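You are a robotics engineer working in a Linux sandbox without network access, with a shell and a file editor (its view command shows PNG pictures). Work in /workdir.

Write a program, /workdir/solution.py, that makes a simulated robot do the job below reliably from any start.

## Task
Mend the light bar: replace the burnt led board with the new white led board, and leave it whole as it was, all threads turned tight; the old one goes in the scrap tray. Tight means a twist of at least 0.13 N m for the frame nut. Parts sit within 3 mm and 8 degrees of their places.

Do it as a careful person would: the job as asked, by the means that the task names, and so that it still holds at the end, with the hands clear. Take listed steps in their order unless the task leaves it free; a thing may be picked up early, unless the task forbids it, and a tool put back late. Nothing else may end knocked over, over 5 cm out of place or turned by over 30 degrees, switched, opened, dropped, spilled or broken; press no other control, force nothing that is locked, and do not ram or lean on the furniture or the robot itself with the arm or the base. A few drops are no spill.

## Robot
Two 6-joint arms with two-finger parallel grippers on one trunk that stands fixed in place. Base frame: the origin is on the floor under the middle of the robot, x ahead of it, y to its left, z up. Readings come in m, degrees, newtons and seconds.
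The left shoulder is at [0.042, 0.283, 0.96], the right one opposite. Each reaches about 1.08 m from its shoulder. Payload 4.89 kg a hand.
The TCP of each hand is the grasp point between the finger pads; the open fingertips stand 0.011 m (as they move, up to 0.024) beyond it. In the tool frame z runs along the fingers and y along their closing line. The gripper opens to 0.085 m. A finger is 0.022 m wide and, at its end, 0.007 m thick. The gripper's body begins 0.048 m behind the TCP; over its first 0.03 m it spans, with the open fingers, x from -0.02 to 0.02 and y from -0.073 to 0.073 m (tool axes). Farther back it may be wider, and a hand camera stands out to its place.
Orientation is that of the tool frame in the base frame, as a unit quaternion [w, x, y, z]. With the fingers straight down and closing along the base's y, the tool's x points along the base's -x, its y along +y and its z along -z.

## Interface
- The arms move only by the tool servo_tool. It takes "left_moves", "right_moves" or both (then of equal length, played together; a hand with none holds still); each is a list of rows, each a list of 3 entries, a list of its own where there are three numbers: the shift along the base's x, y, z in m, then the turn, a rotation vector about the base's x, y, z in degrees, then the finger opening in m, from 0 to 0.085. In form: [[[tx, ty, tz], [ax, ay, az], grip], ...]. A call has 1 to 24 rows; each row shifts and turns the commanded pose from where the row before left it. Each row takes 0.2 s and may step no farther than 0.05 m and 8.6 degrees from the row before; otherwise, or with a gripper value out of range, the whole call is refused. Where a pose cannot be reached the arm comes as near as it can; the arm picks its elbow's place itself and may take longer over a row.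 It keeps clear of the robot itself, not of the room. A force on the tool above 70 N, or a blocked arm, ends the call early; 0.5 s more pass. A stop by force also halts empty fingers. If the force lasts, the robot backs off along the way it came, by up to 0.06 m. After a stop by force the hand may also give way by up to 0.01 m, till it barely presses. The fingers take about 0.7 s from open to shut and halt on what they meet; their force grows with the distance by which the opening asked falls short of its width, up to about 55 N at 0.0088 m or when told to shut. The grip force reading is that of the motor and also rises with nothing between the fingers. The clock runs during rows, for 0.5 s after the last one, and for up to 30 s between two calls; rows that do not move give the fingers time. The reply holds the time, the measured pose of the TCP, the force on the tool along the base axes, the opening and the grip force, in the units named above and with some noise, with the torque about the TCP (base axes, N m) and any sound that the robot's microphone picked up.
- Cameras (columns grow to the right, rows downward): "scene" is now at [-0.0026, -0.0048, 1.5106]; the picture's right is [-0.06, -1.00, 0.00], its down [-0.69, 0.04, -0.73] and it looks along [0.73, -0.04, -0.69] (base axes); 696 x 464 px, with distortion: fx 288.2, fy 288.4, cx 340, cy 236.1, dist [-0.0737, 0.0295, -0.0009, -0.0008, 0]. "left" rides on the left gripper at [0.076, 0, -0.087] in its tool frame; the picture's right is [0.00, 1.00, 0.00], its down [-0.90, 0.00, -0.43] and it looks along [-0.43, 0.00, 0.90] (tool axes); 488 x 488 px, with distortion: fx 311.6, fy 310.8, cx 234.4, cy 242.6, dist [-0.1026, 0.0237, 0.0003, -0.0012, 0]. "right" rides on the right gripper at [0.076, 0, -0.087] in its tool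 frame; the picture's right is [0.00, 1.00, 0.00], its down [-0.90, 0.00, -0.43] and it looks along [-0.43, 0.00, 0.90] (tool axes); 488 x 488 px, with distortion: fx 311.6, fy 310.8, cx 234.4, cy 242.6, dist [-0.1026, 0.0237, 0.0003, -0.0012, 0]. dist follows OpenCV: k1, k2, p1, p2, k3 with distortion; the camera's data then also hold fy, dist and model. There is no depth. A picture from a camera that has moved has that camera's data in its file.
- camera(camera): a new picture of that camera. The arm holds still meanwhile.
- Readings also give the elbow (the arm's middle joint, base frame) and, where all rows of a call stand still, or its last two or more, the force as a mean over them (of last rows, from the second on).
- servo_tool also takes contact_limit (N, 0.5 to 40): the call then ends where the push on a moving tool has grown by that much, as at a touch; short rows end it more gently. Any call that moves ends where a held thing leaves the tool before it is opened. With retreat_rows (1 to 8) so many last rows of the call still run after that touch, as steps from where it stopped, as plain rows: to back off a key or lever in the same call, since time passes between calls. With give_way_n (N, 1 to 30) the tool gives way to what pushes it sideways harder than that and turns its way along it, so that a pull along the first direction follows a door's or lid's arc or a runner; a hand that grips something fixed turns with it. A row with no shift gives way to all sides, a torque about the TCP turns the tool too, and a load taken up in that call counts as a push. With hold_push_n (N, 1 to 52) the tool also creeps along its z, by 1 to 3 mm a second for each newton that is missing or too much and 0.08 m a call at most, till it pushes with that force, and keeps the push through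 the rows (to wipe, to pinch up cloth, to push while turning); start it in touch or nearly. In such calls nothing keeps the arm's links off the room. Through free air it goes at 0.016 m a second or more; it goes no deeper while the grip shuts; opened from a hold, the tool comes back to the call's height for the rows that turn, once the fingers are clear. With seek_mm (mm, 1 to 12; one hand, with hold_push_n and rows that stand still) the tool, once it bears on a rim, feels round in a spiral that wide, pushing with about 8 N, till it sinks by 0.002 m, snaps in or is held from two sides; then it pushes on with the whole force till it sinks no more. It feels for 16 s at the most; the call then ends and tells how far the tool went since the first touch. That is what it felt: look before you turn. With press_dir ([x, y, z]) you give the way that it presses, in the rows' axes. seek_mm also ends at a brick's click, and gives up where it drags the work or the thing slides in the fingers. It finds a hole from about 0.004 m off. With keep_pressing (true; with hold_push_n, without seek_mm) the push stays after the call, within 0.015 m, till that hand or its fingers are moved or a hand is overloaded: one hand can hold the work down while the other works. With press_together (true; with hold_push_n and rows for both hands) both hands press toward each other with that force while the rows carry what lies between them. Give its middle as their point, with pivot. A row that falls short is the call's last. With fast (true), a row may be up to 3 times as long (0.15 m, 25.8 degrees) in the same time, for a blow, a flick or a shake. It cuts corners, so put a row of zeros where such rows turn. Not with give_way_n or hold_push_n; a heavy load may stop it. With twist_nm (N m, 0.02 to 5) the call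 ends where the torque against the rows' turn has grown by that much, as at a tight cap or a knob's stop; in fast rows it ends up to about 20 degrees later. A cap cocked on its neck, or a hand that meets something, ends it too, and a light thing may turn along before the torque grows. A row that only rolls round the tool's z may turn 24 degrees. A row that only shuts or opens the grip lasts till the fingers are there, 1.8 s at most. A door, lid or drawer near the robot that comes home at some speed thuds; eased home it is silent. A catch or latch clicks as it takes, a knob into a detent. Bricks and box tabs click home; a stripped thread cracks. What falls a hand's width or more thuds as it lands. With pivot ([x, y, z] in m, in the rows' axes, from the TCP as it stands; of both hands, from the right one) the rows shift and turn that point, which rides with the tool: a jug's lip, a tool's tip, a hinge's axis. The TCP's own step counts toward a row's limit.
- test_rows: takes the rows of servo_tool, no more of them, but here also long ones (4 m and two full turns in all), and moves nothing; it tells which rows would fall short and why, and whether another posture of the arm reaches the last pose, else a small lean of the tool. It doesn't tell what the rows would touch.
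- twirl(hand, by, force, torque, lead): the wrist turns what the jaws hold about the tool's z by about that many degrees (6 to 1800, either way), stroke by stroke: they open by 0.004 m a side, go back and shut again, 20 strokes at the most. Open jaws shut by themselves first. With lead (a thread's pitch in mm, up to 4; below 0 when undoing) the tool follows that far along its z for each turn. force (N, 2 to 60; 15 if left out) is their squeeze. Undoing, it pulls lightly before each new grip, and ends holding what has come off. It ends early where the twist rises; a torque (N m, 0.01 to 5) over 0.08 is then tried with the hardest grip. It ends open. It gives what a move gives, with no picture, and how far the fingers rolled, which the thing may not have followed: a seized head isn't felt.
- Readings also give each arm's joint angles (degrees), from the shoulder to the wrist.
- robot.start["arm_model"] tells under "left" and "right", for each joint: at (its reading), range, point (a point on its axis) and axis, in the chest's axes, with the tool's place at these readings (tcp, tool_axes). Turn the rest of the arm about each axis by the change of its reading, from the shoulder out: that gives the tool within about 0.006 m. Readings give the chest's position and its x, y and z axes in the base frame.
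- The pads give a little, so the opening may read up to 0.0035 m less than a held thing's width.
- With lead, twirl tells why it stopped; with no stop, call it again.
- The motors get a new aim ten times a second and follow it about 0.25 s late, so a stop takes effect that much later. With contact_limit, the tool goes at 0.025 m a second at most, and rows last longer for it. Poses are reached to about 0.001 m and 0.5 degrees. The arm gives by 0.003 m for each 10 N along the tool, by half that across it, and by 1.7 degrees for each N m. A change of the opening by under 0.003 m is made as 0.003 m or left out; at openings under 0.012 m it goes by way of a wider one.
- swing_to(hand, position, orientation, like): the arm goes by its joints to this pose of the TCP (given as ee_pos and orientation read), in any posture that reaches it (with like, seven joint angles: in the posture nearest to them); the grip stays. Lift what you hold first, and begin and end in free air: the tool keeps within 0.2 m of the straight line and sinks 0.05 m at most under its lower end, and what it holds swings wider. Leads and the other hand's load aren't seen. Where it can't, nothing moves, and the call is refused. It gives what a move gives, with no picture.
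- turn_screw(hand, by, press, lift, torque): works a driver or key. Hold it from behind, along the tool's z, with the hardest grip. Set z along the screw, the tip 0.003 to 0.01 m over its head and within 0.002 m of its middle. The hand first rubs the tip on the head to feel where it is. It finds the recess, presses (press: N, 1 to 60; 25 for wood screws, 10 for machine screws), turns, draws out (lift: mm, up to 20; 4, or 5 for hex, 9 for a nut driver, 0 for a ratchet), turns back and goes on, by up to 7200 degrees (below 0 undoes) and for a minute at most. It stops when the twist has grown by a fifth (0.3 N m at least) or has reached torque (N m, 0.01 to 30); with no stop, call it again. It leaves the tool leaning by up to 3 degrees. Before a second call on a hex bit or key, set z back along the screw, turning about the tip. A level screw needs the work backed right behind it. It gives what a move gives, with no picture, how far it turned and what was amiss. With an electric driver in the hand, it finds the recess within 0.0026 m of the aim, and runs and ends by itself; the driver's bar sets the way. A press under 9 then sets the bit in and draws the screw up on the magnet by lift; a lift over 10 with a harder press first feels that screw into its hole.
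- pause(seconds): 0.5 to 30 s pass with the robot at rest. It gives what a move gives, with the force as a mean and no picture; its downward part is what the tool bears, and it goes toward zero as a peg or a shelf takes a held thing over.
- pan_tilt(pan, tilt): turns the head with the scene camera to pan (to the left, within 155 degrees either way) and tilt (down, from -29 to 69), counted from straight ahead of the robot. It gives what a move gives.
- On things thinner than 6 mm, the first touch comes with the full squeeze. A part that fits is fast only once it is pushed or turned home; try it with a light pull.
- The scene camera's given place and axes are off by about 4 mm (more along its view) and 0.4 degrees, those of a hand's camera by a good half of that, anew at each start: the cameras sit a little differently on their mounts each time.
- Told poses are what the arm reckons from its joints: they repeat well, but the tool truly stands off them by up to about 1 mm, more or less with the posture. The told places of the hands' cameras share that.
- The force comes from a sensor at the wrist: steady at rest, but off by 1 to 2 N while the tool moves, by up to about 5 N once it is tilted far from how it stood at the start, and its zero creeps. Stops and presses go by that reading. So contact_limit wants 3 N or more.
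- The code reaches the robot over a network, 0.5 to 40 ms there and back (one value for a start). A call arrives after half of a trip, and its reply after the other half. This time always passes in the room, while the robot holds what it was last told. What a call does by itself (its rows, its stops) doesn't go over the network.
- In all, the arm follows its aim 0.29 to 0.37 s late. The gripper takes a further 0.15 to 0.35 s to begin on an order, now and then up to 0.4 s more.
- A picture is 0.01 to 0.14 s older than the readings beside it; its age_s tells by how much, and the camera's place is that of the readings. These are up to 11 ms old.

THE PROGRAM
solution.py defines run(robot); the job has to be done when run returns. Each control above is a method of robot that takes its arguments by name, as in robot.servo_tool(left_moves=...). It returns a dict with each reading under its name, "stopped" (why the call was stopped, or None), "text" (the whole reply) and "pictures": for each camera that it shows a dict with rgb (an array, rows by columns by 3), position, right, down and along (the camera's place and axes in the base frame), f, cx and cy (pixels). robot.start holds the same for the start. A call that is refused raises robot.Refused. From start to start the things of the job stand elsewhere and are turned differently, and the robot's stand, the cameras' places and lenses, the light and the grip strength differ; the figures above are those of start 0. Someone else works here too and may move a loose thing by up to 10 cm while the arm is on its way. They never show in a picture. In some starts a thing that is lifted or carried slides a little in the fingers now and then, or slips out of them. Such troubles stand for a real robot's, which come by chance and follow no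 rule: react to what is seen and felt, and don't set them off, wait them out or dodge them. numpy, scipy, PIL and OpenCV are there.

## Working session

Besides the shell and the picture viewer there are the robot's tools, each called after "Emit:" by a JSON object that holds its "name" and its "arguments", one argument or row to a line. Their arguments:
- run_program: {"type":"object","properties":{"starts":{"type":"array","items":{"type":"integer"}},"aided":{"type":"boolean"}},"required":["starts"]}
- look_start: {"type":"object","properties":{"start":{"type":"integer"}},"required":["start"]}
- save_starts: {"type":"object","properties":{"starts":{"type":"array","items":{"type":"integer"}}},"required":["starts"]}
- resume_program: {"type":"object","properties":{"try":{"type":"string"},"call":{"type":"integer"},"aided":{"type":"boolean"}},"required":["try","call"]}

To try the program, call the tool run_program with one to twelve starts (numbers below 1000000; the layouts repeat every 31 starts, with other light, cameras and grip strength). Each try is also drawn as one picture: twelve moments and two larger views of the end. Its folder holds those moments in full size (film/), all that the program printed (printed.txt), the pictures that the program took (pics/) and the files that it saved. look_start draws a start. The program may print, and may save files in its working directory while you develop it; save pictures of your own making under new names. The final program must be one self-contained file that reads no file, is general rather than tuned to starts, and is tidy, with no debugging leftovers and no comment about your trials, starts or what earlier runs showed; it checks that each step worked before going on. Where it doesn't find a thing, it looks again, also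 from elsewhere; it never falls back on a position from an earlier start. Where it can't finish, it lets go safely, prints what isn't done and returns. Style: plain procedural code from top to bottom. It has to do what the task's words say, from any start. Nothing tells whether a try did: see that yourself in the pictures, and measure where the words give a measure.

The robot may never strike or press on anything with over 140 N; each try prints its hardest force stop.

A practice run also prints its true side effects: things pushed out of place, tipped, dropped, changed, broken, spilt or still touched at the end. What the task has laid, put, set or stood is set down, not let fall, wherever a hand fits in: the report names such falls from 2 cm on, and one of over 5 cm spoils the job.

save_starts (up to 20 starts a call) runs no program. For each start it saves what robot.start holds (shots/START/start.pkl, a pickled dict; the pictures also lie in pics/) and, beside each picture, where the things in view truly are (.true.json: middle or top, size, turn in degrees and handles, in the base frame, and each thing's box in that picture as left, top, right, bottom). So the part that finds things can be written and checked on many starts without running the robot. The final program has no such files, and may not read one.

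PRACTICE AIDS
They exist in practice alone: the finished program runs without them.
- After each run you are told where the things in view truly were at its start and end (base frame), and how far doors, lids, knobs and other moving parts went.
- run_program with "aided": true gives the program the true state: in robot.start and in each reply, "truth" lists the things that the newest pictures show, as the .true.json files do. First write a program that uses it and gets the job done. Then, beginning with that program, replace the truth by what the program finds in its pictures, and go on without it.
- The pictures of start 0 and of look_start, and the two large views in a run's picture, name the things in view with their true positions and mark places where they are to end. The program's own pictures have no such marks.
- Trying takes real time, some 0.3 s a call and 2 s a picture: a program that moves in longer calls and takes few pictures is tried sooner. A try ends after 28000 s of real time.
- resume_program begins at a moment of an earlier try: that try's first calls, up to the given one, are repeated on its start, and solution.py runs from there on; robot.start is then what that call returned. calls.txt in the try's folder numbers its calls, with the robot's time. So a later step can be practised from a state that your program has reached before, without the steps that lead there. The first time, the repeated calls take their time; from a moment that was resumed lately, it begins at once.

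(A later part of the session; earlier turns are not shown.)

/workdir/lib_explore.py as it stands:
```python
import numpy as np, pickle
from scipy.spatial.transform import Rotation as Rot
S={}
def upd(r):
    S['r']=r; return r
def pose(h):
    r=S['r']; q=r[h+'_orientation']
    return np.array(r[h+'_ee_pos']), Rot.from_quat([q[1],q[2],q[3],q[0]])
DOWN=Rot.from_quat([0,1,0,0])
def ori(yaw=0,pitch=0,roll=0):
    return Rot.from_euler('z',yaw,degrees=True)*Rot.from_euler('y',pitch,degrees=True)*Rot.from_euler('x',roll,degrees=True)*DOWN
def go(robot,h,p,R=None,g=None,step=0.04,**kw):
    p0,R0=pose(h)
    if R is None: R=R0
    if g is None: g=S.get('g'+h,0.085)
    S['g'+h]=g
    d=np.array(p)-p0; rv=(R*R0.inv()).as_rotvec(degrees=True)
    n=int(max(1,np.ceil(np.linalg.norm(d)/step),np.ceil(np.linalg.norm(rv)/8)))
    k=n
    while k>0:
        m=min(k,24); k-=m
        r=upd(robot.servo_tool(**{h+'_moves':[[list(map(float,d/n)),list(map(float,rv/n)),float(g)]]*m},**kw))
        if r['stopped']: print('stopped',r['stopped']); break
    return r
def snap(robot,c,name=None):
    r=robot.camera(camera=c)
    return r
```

View /workdir/a.png

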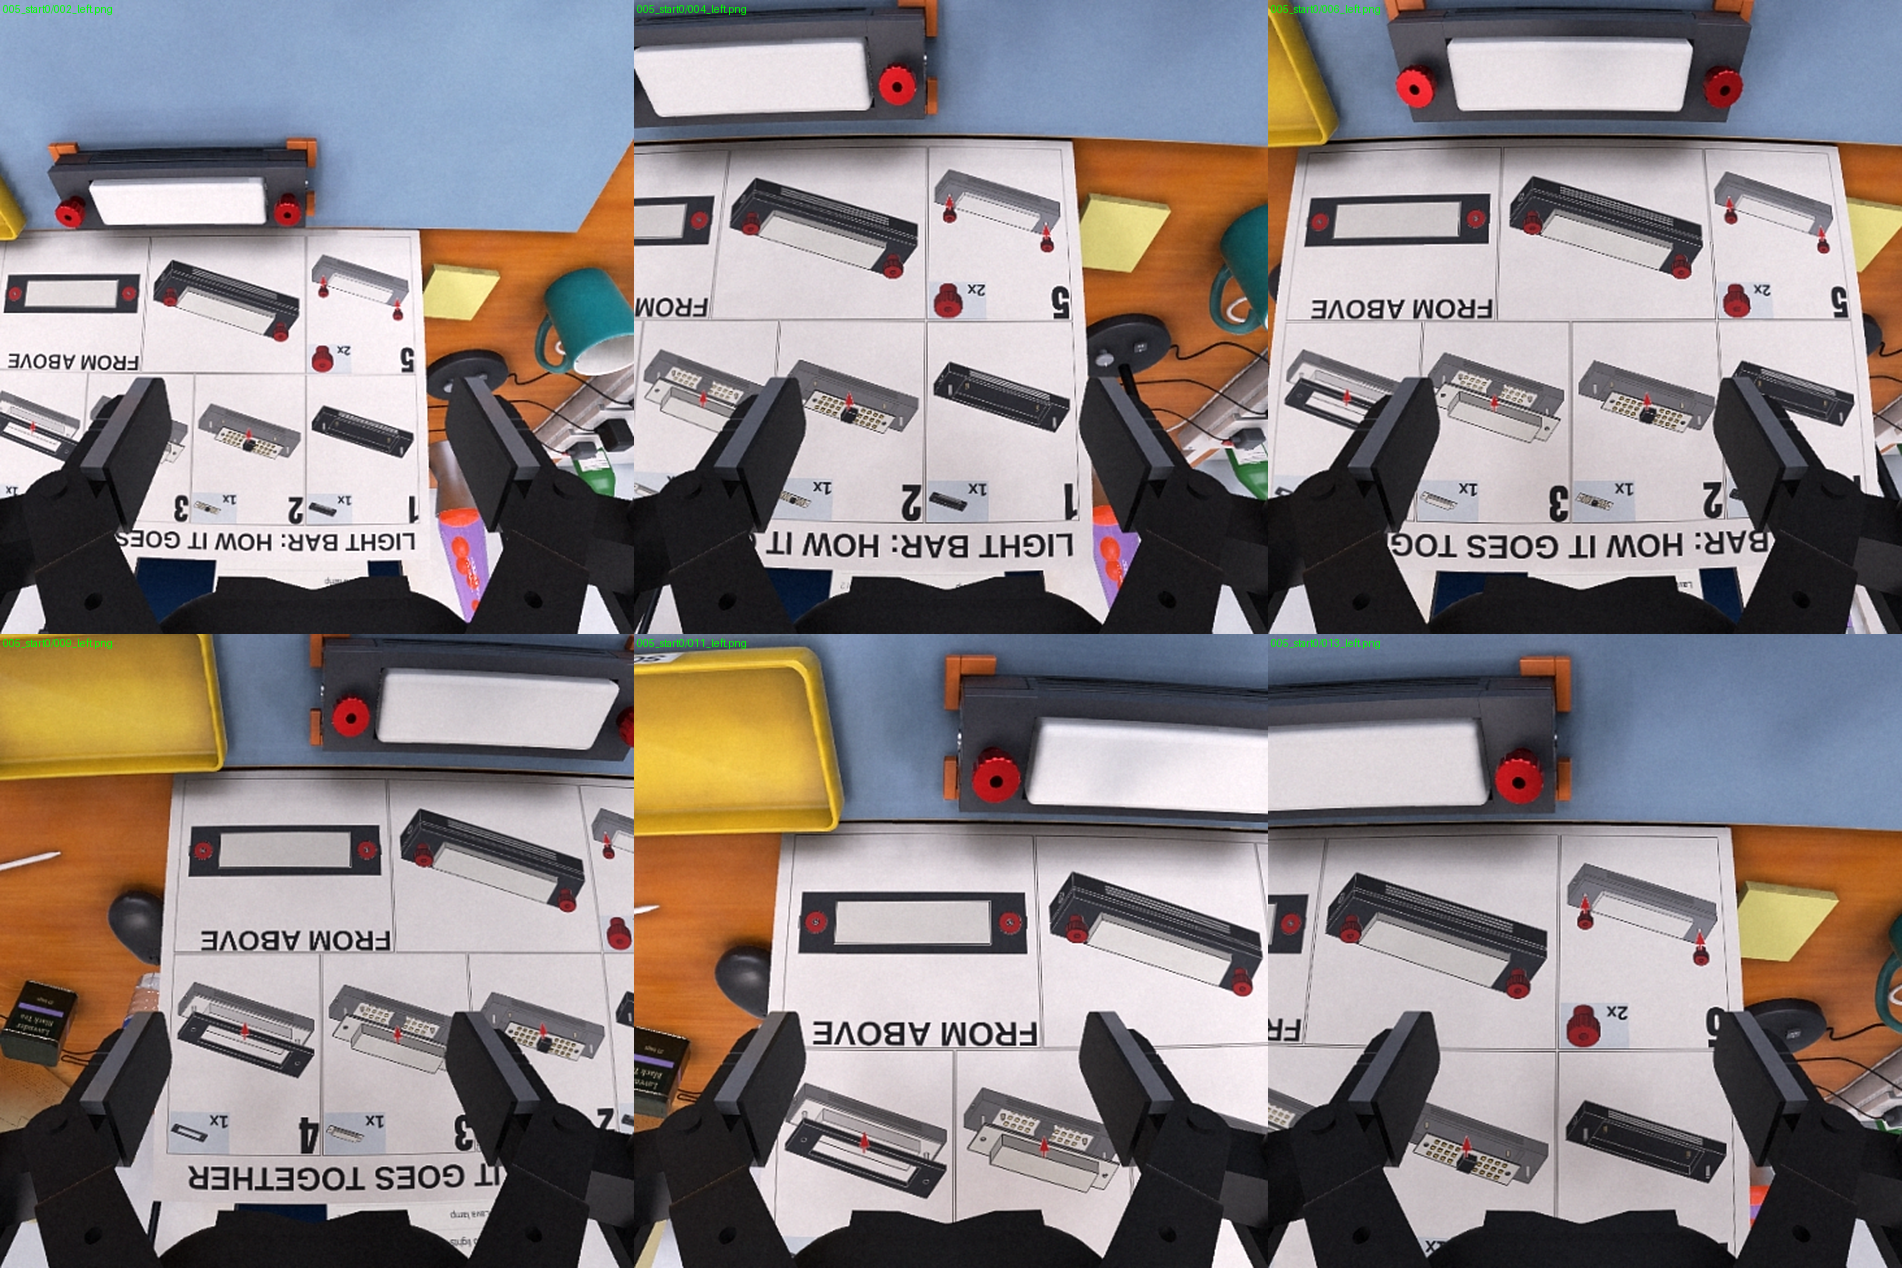

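View /workdir/b.png

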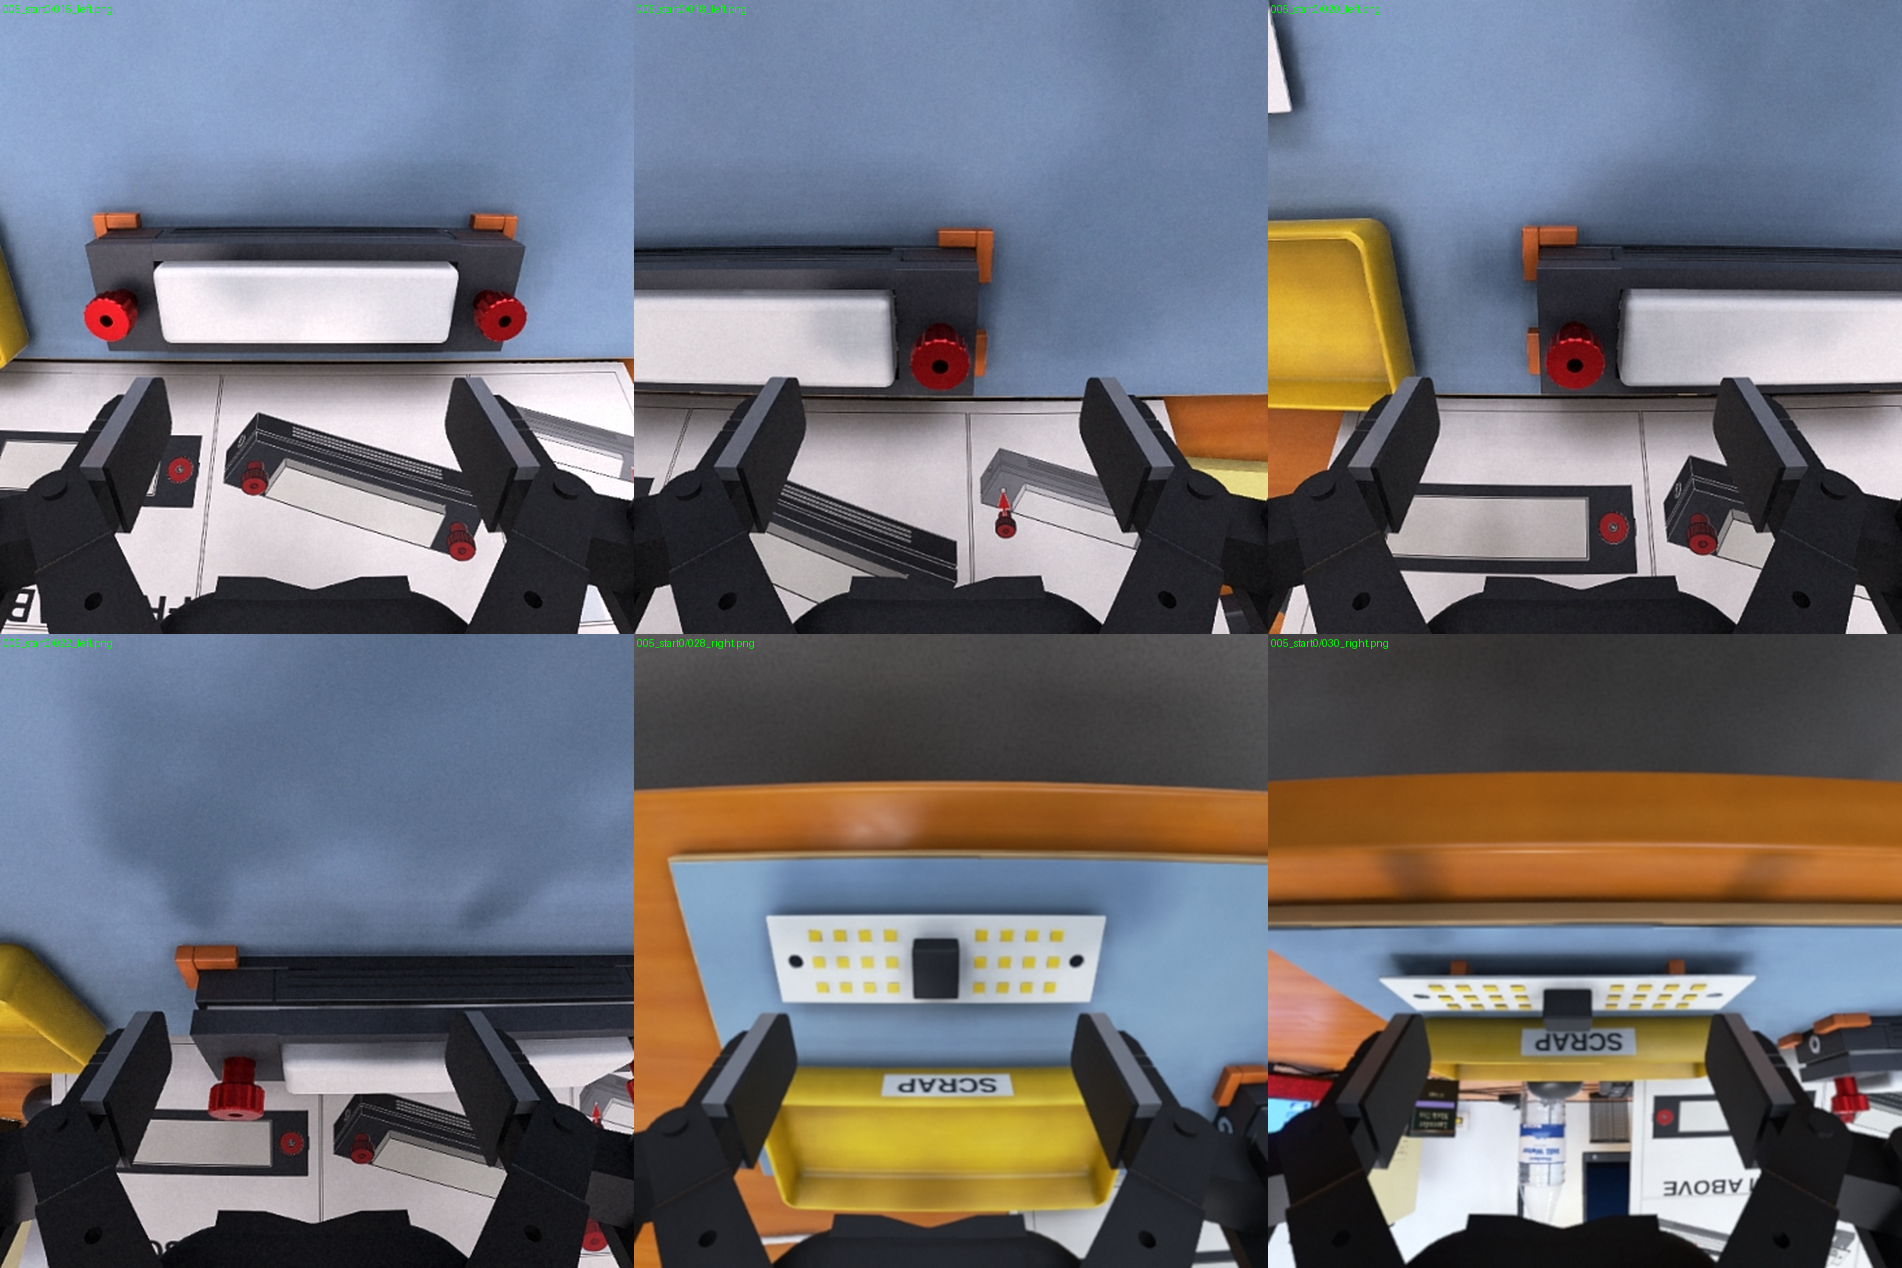

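```bash
cd /workdir; python3 - <<'E'
from PIL import Image
P='runs/005_start0/pics/'
a=Image.open(P+'011_left.png').crop((110,330,400,440)).rotate(180).resize((1450,550),Image.LANCZOS)
b=Image.open(P+'013_left.png').crop((100,330,390,440)).rotate(180).resize((1450,550),Image.LANCZOS)
c=Image.open(P+'022_left.png').crop((120,230,330,385)).rotate(180).resize((840,620),Image.LANCZOS)
M=Image.new('RGB',(1450,1720)); M.paste(a,(0,0)); M.paste(b,(0,550)); M.paste(c,(0,1100)); M.save('a.png')
E
```

```text
(no output)
```

View /workdir/a.png

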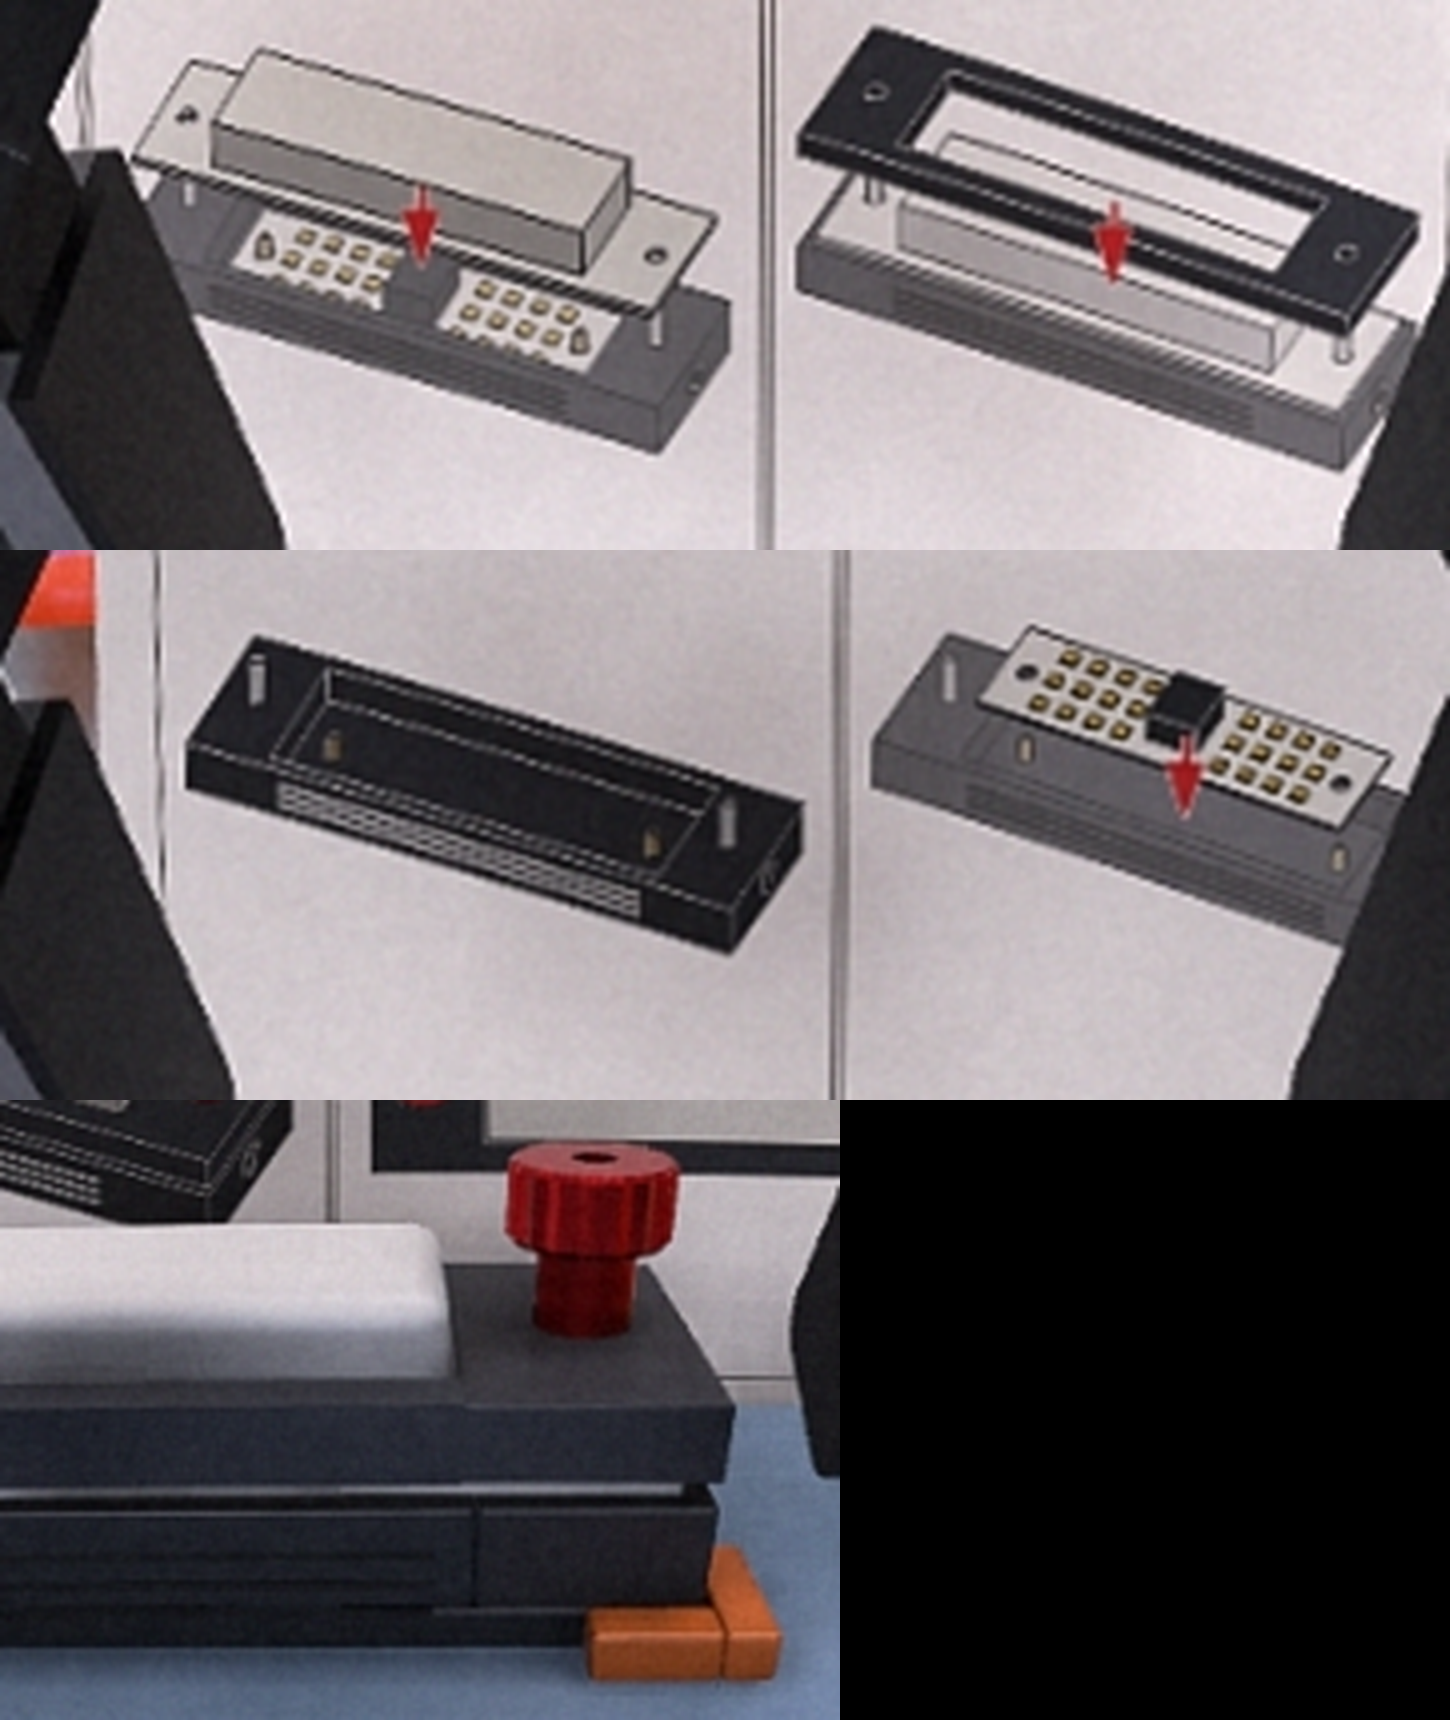

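```bash
cd /workdir; cat >> lib_explore.py <<'E'
def brief(r,h='left',tag=''):
    known=('time_s','left_','right_','chest','head','left j','right j')
    extra=[l for l in r['text'].split('\n') if not l.startswith(known)]
    p,R=pose(h)
    print(tag,'t',r.get('time_s'),'p',r[h+'_ee_pos'],'rv',np.round((R*DOWN.inv()).as_rotvec(degrees=True),1),'F',r[h+'_wrist_force'],'T',r[h+'_wrist_torque'],'op',r[h+'_opening'],'gf',r[h+'_finger_force'],'stop',r['stopped'],extra)
def grip(robot,h,g,n=1):
    S['g'+h]=g
    return upd(robot.servo_tool(**{h+'_moves':[[[0,0,0],[0,0,0],float(g)]]*n}))
def tr(r,names=('frame nut','clamp frame','opal diffuser','led board','housing')):
    for t in r.get('truth') or []:
        if any(n in t['name'] for n in names): print('    ',t['name'],t.get('centre'),t.get('yaw'),t.get('tilt'),t.get('foot_top_z'),t.get('size'))
E
cat lib_explore.py > solution.py; cat >> solution.py <<'E'
def run(robot):
    upd(robot.start)
    fx,fy=0.82,0.09
    h='left'
    r=go(robot,h,[fx-0.08,fy+0.2,0.81],ori(0)); brief(r)
    for i in range(2):
        r=grip(robot,h,0.085); brief(r)
    for g in (0.085,0.056,0.04,0.02,0.0):
        r=grip(robot,h,g); brief(r,tag='grip')
        snap(robot,h)
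        r=go(robot,h,[fx-0.08,fy+0.2,0.765],ori(0),step=0.002,contact_limit=3); brief(r,tag='touch')
        r=grip(robot,h,g,3); brief(r,tag='still')
        r=go(robot,h,[fx-0.08,fy+0.2,0.795],ori(0)); brief(r,tag='up')
    r=go(robot,h,[fx-0.08,fy+0.2,0.86],ori(0),g=0.035)
    r=go(robot,h,[fx,fy+0.086,0.86],ori(0),g=0.035); brief(r)
    r=go(robot,h,[fx,fy+0.086,0.829],ori(0),contact_limit=4); brief(r)
    snap(robot,h)
    r=upd(robot.twirl(hand=h,by=-1800,lead=-1.0,force=30)); brief(r,tag='twirl'); 
    r=snap(robot,h); tr(r)
E
```

```text
(no output)
```

Emit:
{"name": "run_program", "arguments": {
  "starts": [0],
  "aided": true
}}

```text
start 0: the program ran to its end; ended at 113 s after 34 calls; force stops 0; side effects: none; picture: runs/006_start0/film.png
truly, at the start (base frame, m): white led board middle [0.717, -0.17, 0.775], turned -90.0 degrees; opal diffuser middle [0.82, 0.09, 0.791], turned -90.0 degrees; clamp frame middle [0.82, 0.09, 0.788], turned -90.0 degrees; frame nut middle [0.82, 0.176, 0.803], turned -90.0 degrees; frame nut middle [0.82, 0.004, 0.803], turned -90.0 degrees; lightbar scrap top [0.822, -0.165, 0.764], turned -90.0 degrees; scrap tray middle [0.822, -0.165, 0.773], turned -90.0 degrees; light bar board middle [0.775, 0.09, 0.759], turned -90.0 degrees
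truly, at the end (base frame, m): white led board middle [0.717, -0.17, 0.775], turned -90.0 degrees; opal diffuser middle [0.82, 0.09, 0.791], turned -90.0 degrees; clamp frame middle [0.82, 0.09, 0.788], turned -90.0 degrees; frame nut middle [0.821, 0.176, 0.805], turned 50.0 degrees; frame nut middle [0.82, 0.004, 0.803], turned -90.0 degrees; lightbar scrap top [0.822, -0.165, 0.764], turned -90.0 degrees; light bar housing middle [0.82, 0.09, 0.779], turned -90.0 degrees; light bar board middle [0.775, 0.09, 0.759], turned -90.0 degrees; light bar leaflet middle [0.976, 0.09, 0.883], turned -90.0 degrees; sticky notes middle [0.97, 0.36, 0.755], turned -97.0 degrees; scrap tray middle [0.822, -0.165, 0.773], turned -90.0 degrees; keyboard middle [1.15, 0.09, 0.763], turned -88.0 degrees; near video light middle [1.15, 0.43, 0.926], turned -65.0 degrees; computer mouse middle [1.05, -0.185, 0.769], turned -84.0 degrees
truly, parts that move: near light switch turns from -12 (shut) to 12 (open) degrees: 12 at the start, 12 to 12 on the way, 12 at the end; near dimmer dial turns from -120 (shut) to 120 (open) degrees: 0 at the start, 0 to 0 on the way, 0 at the end
eft hand): the force on the tool changed by as much as was asked; the commanded pose now lies on the row's line, as far along as the tool got ["stopped in row 8 (left hand): the force on the tool changed by as much as was asked; the commanded pose now lies on the row's line, as far along as the tool got"]
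still t 29.2 p [0.7397, 0.2904, 0.7844] rv [ 0.  -0.3 -0.1] F [-0.2, 0.0, 0.0] T [-0.01, -0.04, 0.0] op 0.0204 gf 0.0 stop None []
up t 30.1 p [0.74, 0.2892, 0.795] rv [ 0.   0.2 -0.1] F [-0.3, 0.0, -1.0] T [0.0, -0.05, -0.01] op 0.0204 gf 0.1 stop None []
grip t 31.4 p [0.74, 0.2892, 0.7951] rv [ 0.   0.2 -0.2] F [-0.4, -0.2, -0.9] T [0.03, -0.07, -0.01] op 0.0 gf 39.8 stop None []
stopped stopped in row 8 (left hand): the force on the tool changed by as much as was asked; the commanded pose now lies on the row's line, as far along as the tool got
touch t 33.6 p [0.7398, 0.2905, 0.7844] rv [ 0.   0.2 -0.2] F [-0.1, -0.4, 0.1] T [0.03, -0.07, 0.0] op 0.0 gf 43.9 stop stopped in row 8 (left hand): the force on the tool changed by as much as was asked; the commanded pose now lies on the row's line, as far along as the tool got ["stopped in row 8 (left hand): the force on the tool changed by as much as was asked; the commanded pose now lies on the row's line, as far along as the tool got"]
still t 34.9 p [0.7398, 0.2905, 0.7844] rv [ 0.   0.2 -0.2] F [-0.2, -0.3, -0.3] T [0.04, -0.05, -0.01] op 0.0 gf 40.2 stop None []
up t 35.8 p [0.7408, 0.2891, 0.7947] rv [0.  0.2 0.5] F [0.0, -0.3, -0.6] T [0.05, 0.0, -0.02] op 0.0 gf 40.2 stop None []
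 t 39.2 p [0.8196, 0.1771, 0.8597] rv [ 0.1 -0.1 -0.1] F [-0.8, 0.4, -0.5] T [-0.07, -0.13, -0.01] op 0.0347 gf 0.1 stop None []
 t 42.1 p [0.8201, 0.1753, 0.8294] rv [ 0.1  0.5 -0.1] F [-0.3, -0.5, -0.2] T [0.06, -0.05, -0.01] op 0.0347 gf 0.0 stop None []
twirl t 113.0 p [0.8208, 0.1755, 0.8318] rv [ 1.0e-01 -0.0e+00  1.4e+02] F [-0.1, -0.1, -0.6] T [0.01, -0.03, -0.01] op 0.0316 gf 0.0 stop None ['fingers rolled: -860.0', 'strokes: 6']
     white led board [0.717, -0.17, 0.775] -90.0 0 [0.768, 0.781] [0.134, 0.04, 0.013]
     opal diffuser [0.82, 0.09, 0.791] -90.0 0 [0.78, 0.802] [0.192, 0.05, 0.022]
     clamp frame [0.82, 0.09, 0.788] -90.0 0 [0.783, 0.793] [0.2, 0.056, 0.01]
     frame nut [0.821, 0.176, 0.805] 50.0 0 [0.795, 0.816] [0.021, 0.02, 0.021]
     frame nut [0.82, 0.004, 0.803] -90.0 0 [0.793, 0.814] [0.021, 0.02, 0.021]
     light bar housing [0.82, 0.09, 0.779] -90.0 0 [0.76, 0.798] [0.2, 0.056, 0.038]
```

```bash
cd /workdir; cut -c1-170 runs/006_start0/printed.txt | grep -v ^stopped | head -30; cat runs/006_start0/calls.txt | tail -8
```

```text
 t 2.7 p [0.74, 0.2896, 0.81] rv [ 0.   0.1 -0.1] F [0.0, -0.8, -0.3] T [0.1, -0.03, -0.01] op 0.0853 gf 0.1 stop None []
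 t 3.6 p [0.7397, 0.2894, 0.8101] rv [ 0.   0.  -0.1] F [-0.7, -0.4, -0.2] T [0.06, -0.12, -0.01] op 0.0853 gf 0.1 stop None []
 t 4.5 p [0.7397, 0.2895, 0.8101] rv [ 0.   0.  -0.1] F [-0.7, -0.5, -0.3] T [0.06, -0.12, 0.0] op 0.0853 gf 0.0 stop None []
grip t 5.4 p [0.7397, 0.2895, 0.8101] rv [ 0.   0.  -0.1] F [-0.6, -0.4, -0.1] T [0.05, -0.11, 0.0] op 0.0853 gf 0.2 stop None []
touch t 10.3 p [0.7393, 0.2895, 0.771] rv [ 0.   0.  -0.1] F [0.1, -0.7, 0.6] T [0.07, 0.02, 0.02] op 0.0853 gf 0.0 stop stopped in row 22 (left hand): the force on the t
still t 11.6 p [0.7394, 0.2895, 0.7711] rv [ 0.   0.  -0.1] F [0.2, -0.1, 0.3] T [0.0, 0.02, 0.02] op 0.0853 gf 0.1 stop None []
up t 12.4 p [0.7406, 0.2902, 0.7947] rv [ 0.  -0.1 -0.1] F [-0.3, 0.1, -1.4] T [-0.03, -0.05, -0.03] op 0.0853 gf 0.1 stop None []
grip t 13.9 p [0.7405, 0.2903, 0.7953] rv [ 0.  -0.1 -0.1] F [0.0, -0.4, -1.2] T [0.04, -0.02, -0.02] op 0.0564 gf 0.0 stop None []
touch t 16.5 p [0.7405, 0.29, 0.78] rv [ 0.  -0.1 -0.1] F [-0.2, 0.0, 0.5] T [0.0, -0.03, 0.01] op 0.0564 gf 0.0 stop stopped in row 10 (left hand): the force on the tool
still t 17.8 p [0.7405, 0.29, 0.78] rv [ 0.  -0.1 -0.1] F [-0.2, -0.2, 0.4] T [0.03, -0.04, 0.01] op 0.0564 gf 0.1 stop None []
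up t 18.6 p [0.7397, 0.2904, 0.7951] rv [ 0.  -0.1  0.5] F [0.0, -0.5, -0.9] T [0.06, -0.02, -0.01] op 0.0564 gf 0.0 stop None []
grip t 19.9 p [0.7399, 0.2904, 0.7952] rv [0.  0.2 0.3] F [-0.1, -0.5, -0.1] T [0.07, -0.05, -0.01] op 0.0405 gf 0.1 stop None []
touch t 22.2 p [0.74, 0.2902, 0.7828] rv [0.  0.2 0.3] F [0.0, 0.3, 0.9] T [-0.04, -0.05, -0.01] op 0.0405 gf 0.0 stop stopped in row 9 (left hand): the force on the tool
still t 23.5 p [0.74, 0.2902, 0.7828] rv [0.  0.2 0.3] F [0.1, 0.1, 0.0] T [0.0, -0.01, -0.01] op 0.0405 gf 0.0 stop None []
up t 24.4 p [0.7395, 0.2903, 0.7946] rv [ 0.  -0.3 -0.1] F [0.1, -0.3, -1.6] T [0.03, 0.01, -0.03] op 0.0405 gf 0.2 stop None []
grip t 25.9 p [0.7395, 0.2903, 0.7947] rv [ 0.  -0.3 -0.1] F [0.1, -0.2, -1.1] T [0.03, 0.01, -0.02] op 0.0204 gf 0.1 stop None []
touch t 28.0 p [0.7398, 0.2904, 0.7844] rv [ 0.  -0.3 -0.1] F [0.2, -0.1, 0.7] T [0.02, 0.0, 0.0] op 0.0204 gf 0.0 stop stopped in row 8 (left hand): the force on the too
still t 29.2 p [0.7397, 0.2904, 0.7844] rv [ 0.  -0.3 -0.1] F [-0.2, 0.0, 0.0] T [-0.01, -0.04, 0.0] op 0.0204 gf 0.0 stop None []
up t 30.1 p [0.74, 0.2892, 0.795] rv [ 0.   0.2 -0.1] F [-0.3, 0.0, -1.0] T [0.0, -0.05, -0.01] op 0.0204 gf 0.1 stop None []
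grip t 31.4 p [0.74, 0.2892, 0.7951] rv [ 0.   0.2 -0.2] F [-0.4, -0.2, -0.9] T [0.03, -0.07, -0.01] op 0.0 gf 39.8 stop None []
touch t 33.6 p [0.7398, 0.2905, 0.7844] rv [ 0.   0.2 -0.2] F [-0.1, -0.4, 0.1] T [0.03, -0.07, 0.0] op 0.0 gf 43.9 stop stopped in row 8 (left hand): the force on the to
still t 34.9 p [0.7398, 0.2905, 0.7844] rv [ 0.   0.2 -0.2] F [-0.2, -0.3, -0.3] T [0.04, -0.05, -0.01] op 0.0 gf 40.2 stop None []
up t 35.8 p [0.7408, 0.2891, 0.7947] rv [0.  0.2 0.5] F [0.0, -0.3, -0.6] T [0.05, 0.0, -0.02] op 0.0 gf 40.2 stop None []
 t 39.2 p [0.8196, 0.1771, 0.8597] rv [ 0.1 -0.1 -0.1] F [-0.8, 0.4, -0.5] T [-0.07, -0.13, -0.01] op 0.0347 gf 0.1 stop None []
 t 42.1 p [0.8201, 0.1753, 0.8294] rv [ 0.1  0.5 -0.1] F [-0.3, -0.5, -0.2] T [0.06, -0.05, -0.01] op 0.0347 gf 0.0 stop None []
twirl t 113.0 p [0.8208, 0.1755, 0.8318] rv [ 1.0e-01 -0.0e+00  1.4e+02] F [-0.1, -0.1, -0.6] T [0.01, -0.03, -0.01] op 0.0316 gf 0.0 stop None ['fingers rolled: -860.0',
     white led board [0.717, -0.17, 0.775] -90.0 0 [0.768, 0.781] [0.134, 0.04, 0.013]
     opal diffuser [0.82, 0.09, 0.791] -90.0 0 [0.78, 0.802] [0.192, 0.05, 0.022]
     clamp frame [0.82, 0.09, 0.788] -90.0 0 [0.783, 0.793] [0.2, 0.056, 0.01]
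     frame nut [0.821, 0.176, 0.805] 50.0 0 [0.795, 0.816] [0.021, 0.02, 0.021]
27 34.9 s servo_tool
28 35.8 s servo_tool
29 36.8 s servo_tool
30 39.2 s servo_tool
31 42.1 s servo_tool
32 42.1 s camera
33 113.0 s twirl
34 113.0 s camera
```

```bash
cd /workdir; sed -i "s/        if r\['stopped'\]: print('stopped',r\['stopped'\]); break/        if r['stopped']: break/; s/'stop',r\['stopped'\],extra/[e[:110] for e in extra]/" lib_explore.py; cat lib_explore.py > solution.py; cat >> solution.py <<'E'
def run(robot):
    upd(robot.start)
    fx,fy=0.82,0.09
    h='left'
    for i in range(3):
        r=upd(robot.twirl(hand=h,by=-1800,lead=-1.0,force=30)); brief(r,tag='twirl'); 
        tr(snap(robot,h),('nut',))
        if r[h+'_opening']<0.022: break
    S['gleft']=0.016
    p,R=pose(h)
    r=go(robot,h,p+[0,0,0.02],R); brief(r); tr(snap(robot,h),('nut',))
    r=go(robot,h,p+[0,0,0.02],ori(0)); brief(r); tr(snap(robot,h),('nut',))
E
```

```text
(no output)
```

Emit:
{"name": "resume_program", "arguments": {
  "try": "006_start0",
  "call": 33,
  "aided": true
}}

```text
start 0: the program ran to its end; ended at 231 s after 8 calls; force stops 0; side effects: lightbar nut0 is still touched; picture: runs/007_start0/film.png
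truly, at the start (base frame, m): white led board middle [0.717, -0.17, 0.775], turned -90.0 degrees; opal diffuser middle [0.82, 0.09, 0.791], turned -90.0 degrees; clamp frame middle [0.82, 0.09, 0.788], turned -90.0 degrees; frame nut middle [0.82, 0.176, 0.803], turned -90.0 degrees; frame nut middle [0.82, 0.004, 0.803], turned -90.0 degrees; lightbar scrap top [0.822, -0.165, 0.764], turned -90.0 degrees; scrap tray middle [0.822, -0.165, 0.773], turned -90.0 degrees; light bar board middle [0.775, 0.09, 0.759], turned -90.0 degrees
truly, at the end (base frame, m): white led board middle [0.717, -0.17, 0.775], turned -90.0 degrees; opal diffuser middle [0.82, 0.091, 0.791], turned -90.0 degrees; clamp frame middle [0.82, 0.091, 0.788], turned -90.0 degrees; frame nut middle [0.819, 0.176, 0.833], turned 88.0 degrees; frame nut middle [0.82, 0.005, 0.803], turned -90.0 degrees; lightbar scrap top [0.822, -0.165, 0.764], turned -90.0 degrees; light bar housing middle [0.82, 0.091, 0.779], turned -90.0 degrees; light bar board middle [0.775, 0.09, 0.759], turned -90.0 degrees; light bar leaflet middle [0.976, 0.09, 0.883], turned -90.0 degrees; sticky notes middle [0.97, 0.36, 0.755], turned -97.0 degrees; scrap tray middle [0.822, -0.165, 0.773], turned -90.0 degrees; keyboard middle [1.15, 0.09, 0.763], turned -88.0 degrees; near video light middle [1.15, 0.43, 0.926], turned -65.0 degrees; computer mouse middle [1.05, -0.185, 0.769], turned -84.0 degrees
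truly, parts that move: near light switch turns from -12 (shut) to 12 (open) degrees: 12 at the start, 12 to 12 on the way, 12 at the end; near dimmer dial turns from -120 (shut) to 120 (open) degrees: 0 at the start, 0 to 0 on the way, 0 at the end
twirl t 177.7 p [0.8209, 0.1754, 0.8333] rv [ -0.9  -0.3 140.1] F [-0.1, -0.1, -0.1] T [0.03, -0.05, -0.01] op 0.0316 gf 0.0 ['fingers rolled: -720.0', 'strokes: 5']
     frame nut [0.821, 0.176, 0.807] 49.0 0 [0.796, 0.817] [0.021, 0.02, 0.021]
     frame nut [0.82, 0.004, 0.803] -90.0 0 [0.793, 0.814] [0.021, 0.02, 0.021]
twirl t 224.8 p [0.8195, 0.1758, 0.8402] rv [ -0.7  -0.6 140.2] F [-0.6, -0.2, -0.7] T [0.02, -0.11, -0.02] op 0.0207 gf 55.4 ['fingers rolled: -540.0', 'strokes: 4', 'stopped: it has come off its thread and is still held']
     frame nut [0.82, 0.176, 0.813] -132.0 1 [0.802, 0.824] [0.021, 0.02, 0.021]
     frame nut [0.82, 0.005, 0.803] -90.0 0 [0.793, 0.814] [0.021, 0.02, 0.021]
 t 226.4 p [0.8191, 0.1758, 0.8605] rv [ -0.7  -0.6 140.2] F [-1.2, 0.3, -1.0] T [-0.04, -0.18, -0.03] op 0.0207 gf 24.0 []
     frame nut [0.82, 0.176, 0.833] -132.0 1 [0.823, 0.844] [0.021, 0.02, 0.021]
     frame nut [0.82, 0.005, 0.803] -90.0 0 [0.793, 0.814] [0.021, 0.02, 0.021]
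 t 230.7 p [0.8194, 0.1756, 0.8602] rv [0.1 0.2 0. ] F [-0.1, -0.2, -0.8] T [0.02, -0.03, 0.0] op 0.0207 gf 23.8 []
     frame nut [0.819, 0.176, 0.833] 88.0 1 [0.822, 0.844] [0.021, 0.02, 0.021]
     frame nut [0.82, 0.005, 0.803] -90.0 0 [0.793, 0.814] [0.021, 0.02, 0.021]
```

```bash
cd /workdir; cat runs/007_start0/calls.txt | tail -4; cat >> lib_explore.py <<'E'
def fine(robot,h,p,R,n=3,tol=0.0003,**kw):
    for i in range(n+1):
        r=go(robot,h,p,R,**kw)
        if r['stopped'] or np.linalg.norm(pose(h)[0]-p)<tol: break
    return r
E
cat lib_explore.py > solution.py; cat >> solution.py <<'E'
def run(robot):
    upd(robot.start)
    fx,fy=0.82,0.09
    h='left'
    S['gleft']=0.016
    for ax in (0,1,2):
      for sgn in (1,1,1,1,1,-1,-1,-1,-1,-1,-1):
        d=[0,0,0]; d[ax]=sgn*0.0004
        r=upd(robot.servo_tool(left_moves=[[d,[0,0,0],0.016]])); print(ax,sgn,r['left_ee_pos'],np.round((pose(h)[1]*DOWN.inv()).as_rotvec(degrees=True),2))
    r=go(robot,h,[fx+0.02,fy+0.16,0.86],ori(0))
    r=go(robot,h,[fx+0.02,fy+0.16,0.805],ori(0))
    r=go(robot,h,[fx+0.02,fy+0.16,0.79],ori(0),step=0.002,contact_limit=3); brief(r,tag='set nut')
    grip(robot,h,0.035)
    r=go(robot,h,[fx+0.02,fy+0.16,0.86],ori(0)); tr(snap(robot,h),('nut',))
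    r=fine(robot,h,[fx,fy-0.085,0.86],ori(0))
    r=fine(robot,h,[fx,fy-0.085,0.8295],ori(0),contact_limit=4); brief(r)
    for i in range(4):
        r=upd(robot.twirl(hand=h,by=-1800,lead=-0.8,force=30)); brief(r,tag='twirl'); 
        if r[h+'_opening']<0.022: break
    S['gleft']=0.016
    p,R=pose(h)
    r=go(robot,h,p+[0,0,0.02],R); 
    r=go(robot,h,p+[0,0,0.02],ori(0)); brief(r); tr(snap(robot,h),('nut',))
    r=go(robot,h,[fx+0.02,fy+0.22,0.86],ori(0))
    r=go(robot,h,[fx+0.02,fy+0.22,0.805],ori(0))
    r=go(robot,h,[fx+0.02,fy+0.22,0.79],ori(0),step=0.002,contact_limit=3); brief(r,tag='set nut')
    grip(robot,h,0.035)
    r=go(robot,h,[fx+0.02,fy+0.22,0.86],ori(0)); tr(snap(robot,h),('nut',))
    r=go(robot,h,[fx,fy,0.88],ori(0),g=0.07); tr(snap(robot,h))
    r=go(robot,h,[fx,fy,0.88],ori(-90),g=0.07); tr(snap(robot,h))
    r=fine(robot,h,[fx,fy,0.8045],ori(-90),contact_limit=4); brief(r); snap(robot,h)
    r=grip(robot,h,0.052); brief(r); snap(robot,h)
    p,R=pose(h)
    r=go(robot,h,p+[0,0,0.03],R,step=0.003,contact_limit=10); brief(r); tr(snap(robot,h))
E
```

```text
38 226.4 s servo_tool
39 226.4 s camera
40 230.7 s servo_tool
41 230.8 s camera
```

Emit:
{"name": "resume_program", "arguments": {
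  "try": "007_start0",
  "call": 40,
  "aided": true
}}

```text
start 0: the program ran to its end; ended at 487 s after 72 calls; force stops 0; side effects: lightbar frame is still touched; picture: runs/008_start0/film.png
truly, at the start (base frame, m): white led board middle [0.717, -0.17, 0.775], turned -90.0 degrees; opal diffuser middle [0.82, 0.09, 0.791], turned -90.0 degrees; clamp frame middle [0.82, 0.09, 0.788], turned -90.0 degrees; frame nut middle [0.82, 0.176, 0.803], turned -90.0 degrees; frame nut middle [0.82, 0.004, 0.803], turned -90.0 degrees; lightbar scrap top [0.822, -0.165, 0.764], turned -90.0 degrees; scrap tray middle [0.822, -0.165, 0.773], turned -90.0 degrees; light bar board middle [0.775, 0.09, 0.759], turned -90.0 degrees
truly, at the end (base frame, m): white led board middle [0.717, -0.17, 0.775], turned -90.0 degrees; opal diffuser middle [0.82, 0.09, 0.791], turned -90.0 degrees; clamp frame middle [0.82, 0.09, 0.818], turned -90.0 degrees; frame nut middle [0.839, 0.25, 0.77], turned 88.0 degrees; lightbar scrap top [0.822, -0.165, 0.764], turned -90.0 degrees; light bar housing middle [0.82, 0.09, 0.779], turned -90.0 degrees; light bar board middle [0.775, 0.09, 0.759], turned -90.0 degrees; light bar leaflet middle [0.976, 0.09, 0.883], turned -90.0 degrees; scrap tray middle [0.822, -0.165, 0.773], turned -90.0 degrees; keyboard middle [1.15, 0.09, 0.763], turned -88.0 degrees; computer mouse middle [1.05, -0.185, 0.769], turned -84.0 degrees; stylus middle [0.966, -0.3, 0.753], turned -78.0 degrees
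truly, parts that move: near dimmer dial turns from -120 (shut) to 120 (open) degrees: 0 at the start, 0 to 0 on the way, 0 at the end
ll held']
 t 463.9 p [0.8201, 0.0028, 0.8612] rv [-0.2  0.   0.5] F [-0.3, 0.1, -0.7] T [-0.01, -0.06, -0.02] op 0.0207 gf 24.1 []
     frame nut [0.839, 0.25, 0.77] 88.0 0 [0.76, 0.781] [0.021, 0.02, 0.021]
     frame nut [0.82, 0.003, 0.833] 91.0 0 [0.823, 0.844] [0.021, 0.02, 0.021]
set nut t 469.1 p [0.8403, 0.3099, 0.7986] rv [ 0.2 -0.1 -0.1] F [0.0, 0.2, 0.0] T [-0.03, 0.01, 0.01] op 0.0207 gf 24.1 ['stopped in row 6 (left hand): the force on the tool changed by as much as was asked; the commanded pose now li']
     frame nut [0.839, 0.25, 0.77] 88.0 0 [0.76, 0.781] [0.021, 0.02, 0.021]
     frame nut [0.84, 0.31, 0.77] 90.0 0 [0.76, 0.781] [0.021, 0.02, 0.021]
     white led board [0.717, -0.17, 0.775] -90.0 0 [0.768, 0.781] [0.134, 0.04, 0.013]
     opal diffuser [0.82, 0.09, 0.791] -90.0 0 [0.78, 0.802] [0.192, 0.05, 0.022]
     clamp frame [0.82, 0.09, 0.788] -90.0 0 [0.783, 0.793] [0.2, 0.056, 0.01]
     frame nut [0.839, 0.25, 0.77] 88.0 0 [0.76, 0.781] [0.021, 0.02, 0.021]
     frame nut [0.84, 0.31, 0.77] 90.0 0 [0.76, 0.781] [0.021, 0.02, 0.021]
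     light bar housing [0.82, 0.09, 0.779] -90.0 0 [0.76, 0.798] [0.2, 0.056, 0.038]
     white led board [0.717, -0.17, 0.775] -90.0 0 [0.768, 0.781] [0.134, 0.04, 0.013]
     opal diffuser [0.82, 0.09, 0.791] -90.0 0 [0.78, 0.802] [0.192, 0.05, 0.022]
     clamp frame [0.82, 0.09, 0.788] -90.0 0 [0.783, 0.793] [0.2, 0.056, 0.01]
     frame nut [0.839, 0.25, 0.77] 88.0 0 [0.76, 0.781] [0.021, 0.02, 0.021]
     frame nut [0.84, 0.31, 0.77] 90.0 0 [0.76, 0.781] [0.021, 0.02, 0.021]
     light bar housing [0.82, 0.09, 0.779] -90.0 0 [0.76, 0.798] [0.2, 0.056, 0.038]
 t 482.9 p [0.8201, 0.0901, 0.8047] rv [ -0.1   0.1 -89.7] F [-0.4, 0.0, -0.4] T [-0.01, -0.05, -0.01] op 0.07 gf 0.1 []
 t 484.4 p [0.8203, 0.0898, 0.8048] rv [ -0.1   0.1 -89.7] F [0.3, 0.7, 0.1] T [-0.06, 0.02, -0.02] op 0.0561 gf 17.5 []
 t 487.3 p [0.8204, 0.0897, 0.8342] rv [ -0.1   0.1 -89.7] F [-0.3, 0.2, -1.7] T [-0.03, -0.05, -0.03] op 0.0561 gf 17.0 []
     white led board [0.717, -0.17, 0.775] -90.0 0 [0.768, 0.781] [0.134, 0.04, 0.013]
     opal diffuser [0.82, 0.09, 0.791] -90.0 0 [0.78, 0.802] [0.192, 0.05, 0.022]
     clamp frame [0.82, 0.09, 0.818] -90.0 0 [0.813, 0.823] [0.2, 0.056, 0.01]
     frame nut [0.839, 0.25, 0.77] 88.0 0 [0.76, 0.781] [0.021, 0.02, 0.021]
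     frame nut [0.84, 0.31, 0.77] 90.0 0 [0.76, 0.781] [0.021, 0.02, 0.021]
     light bar housing [0.82, 0.09, 0.779] -90.0 0 [0.76, 0.798] [0.2, 0.056, 0.038]
```

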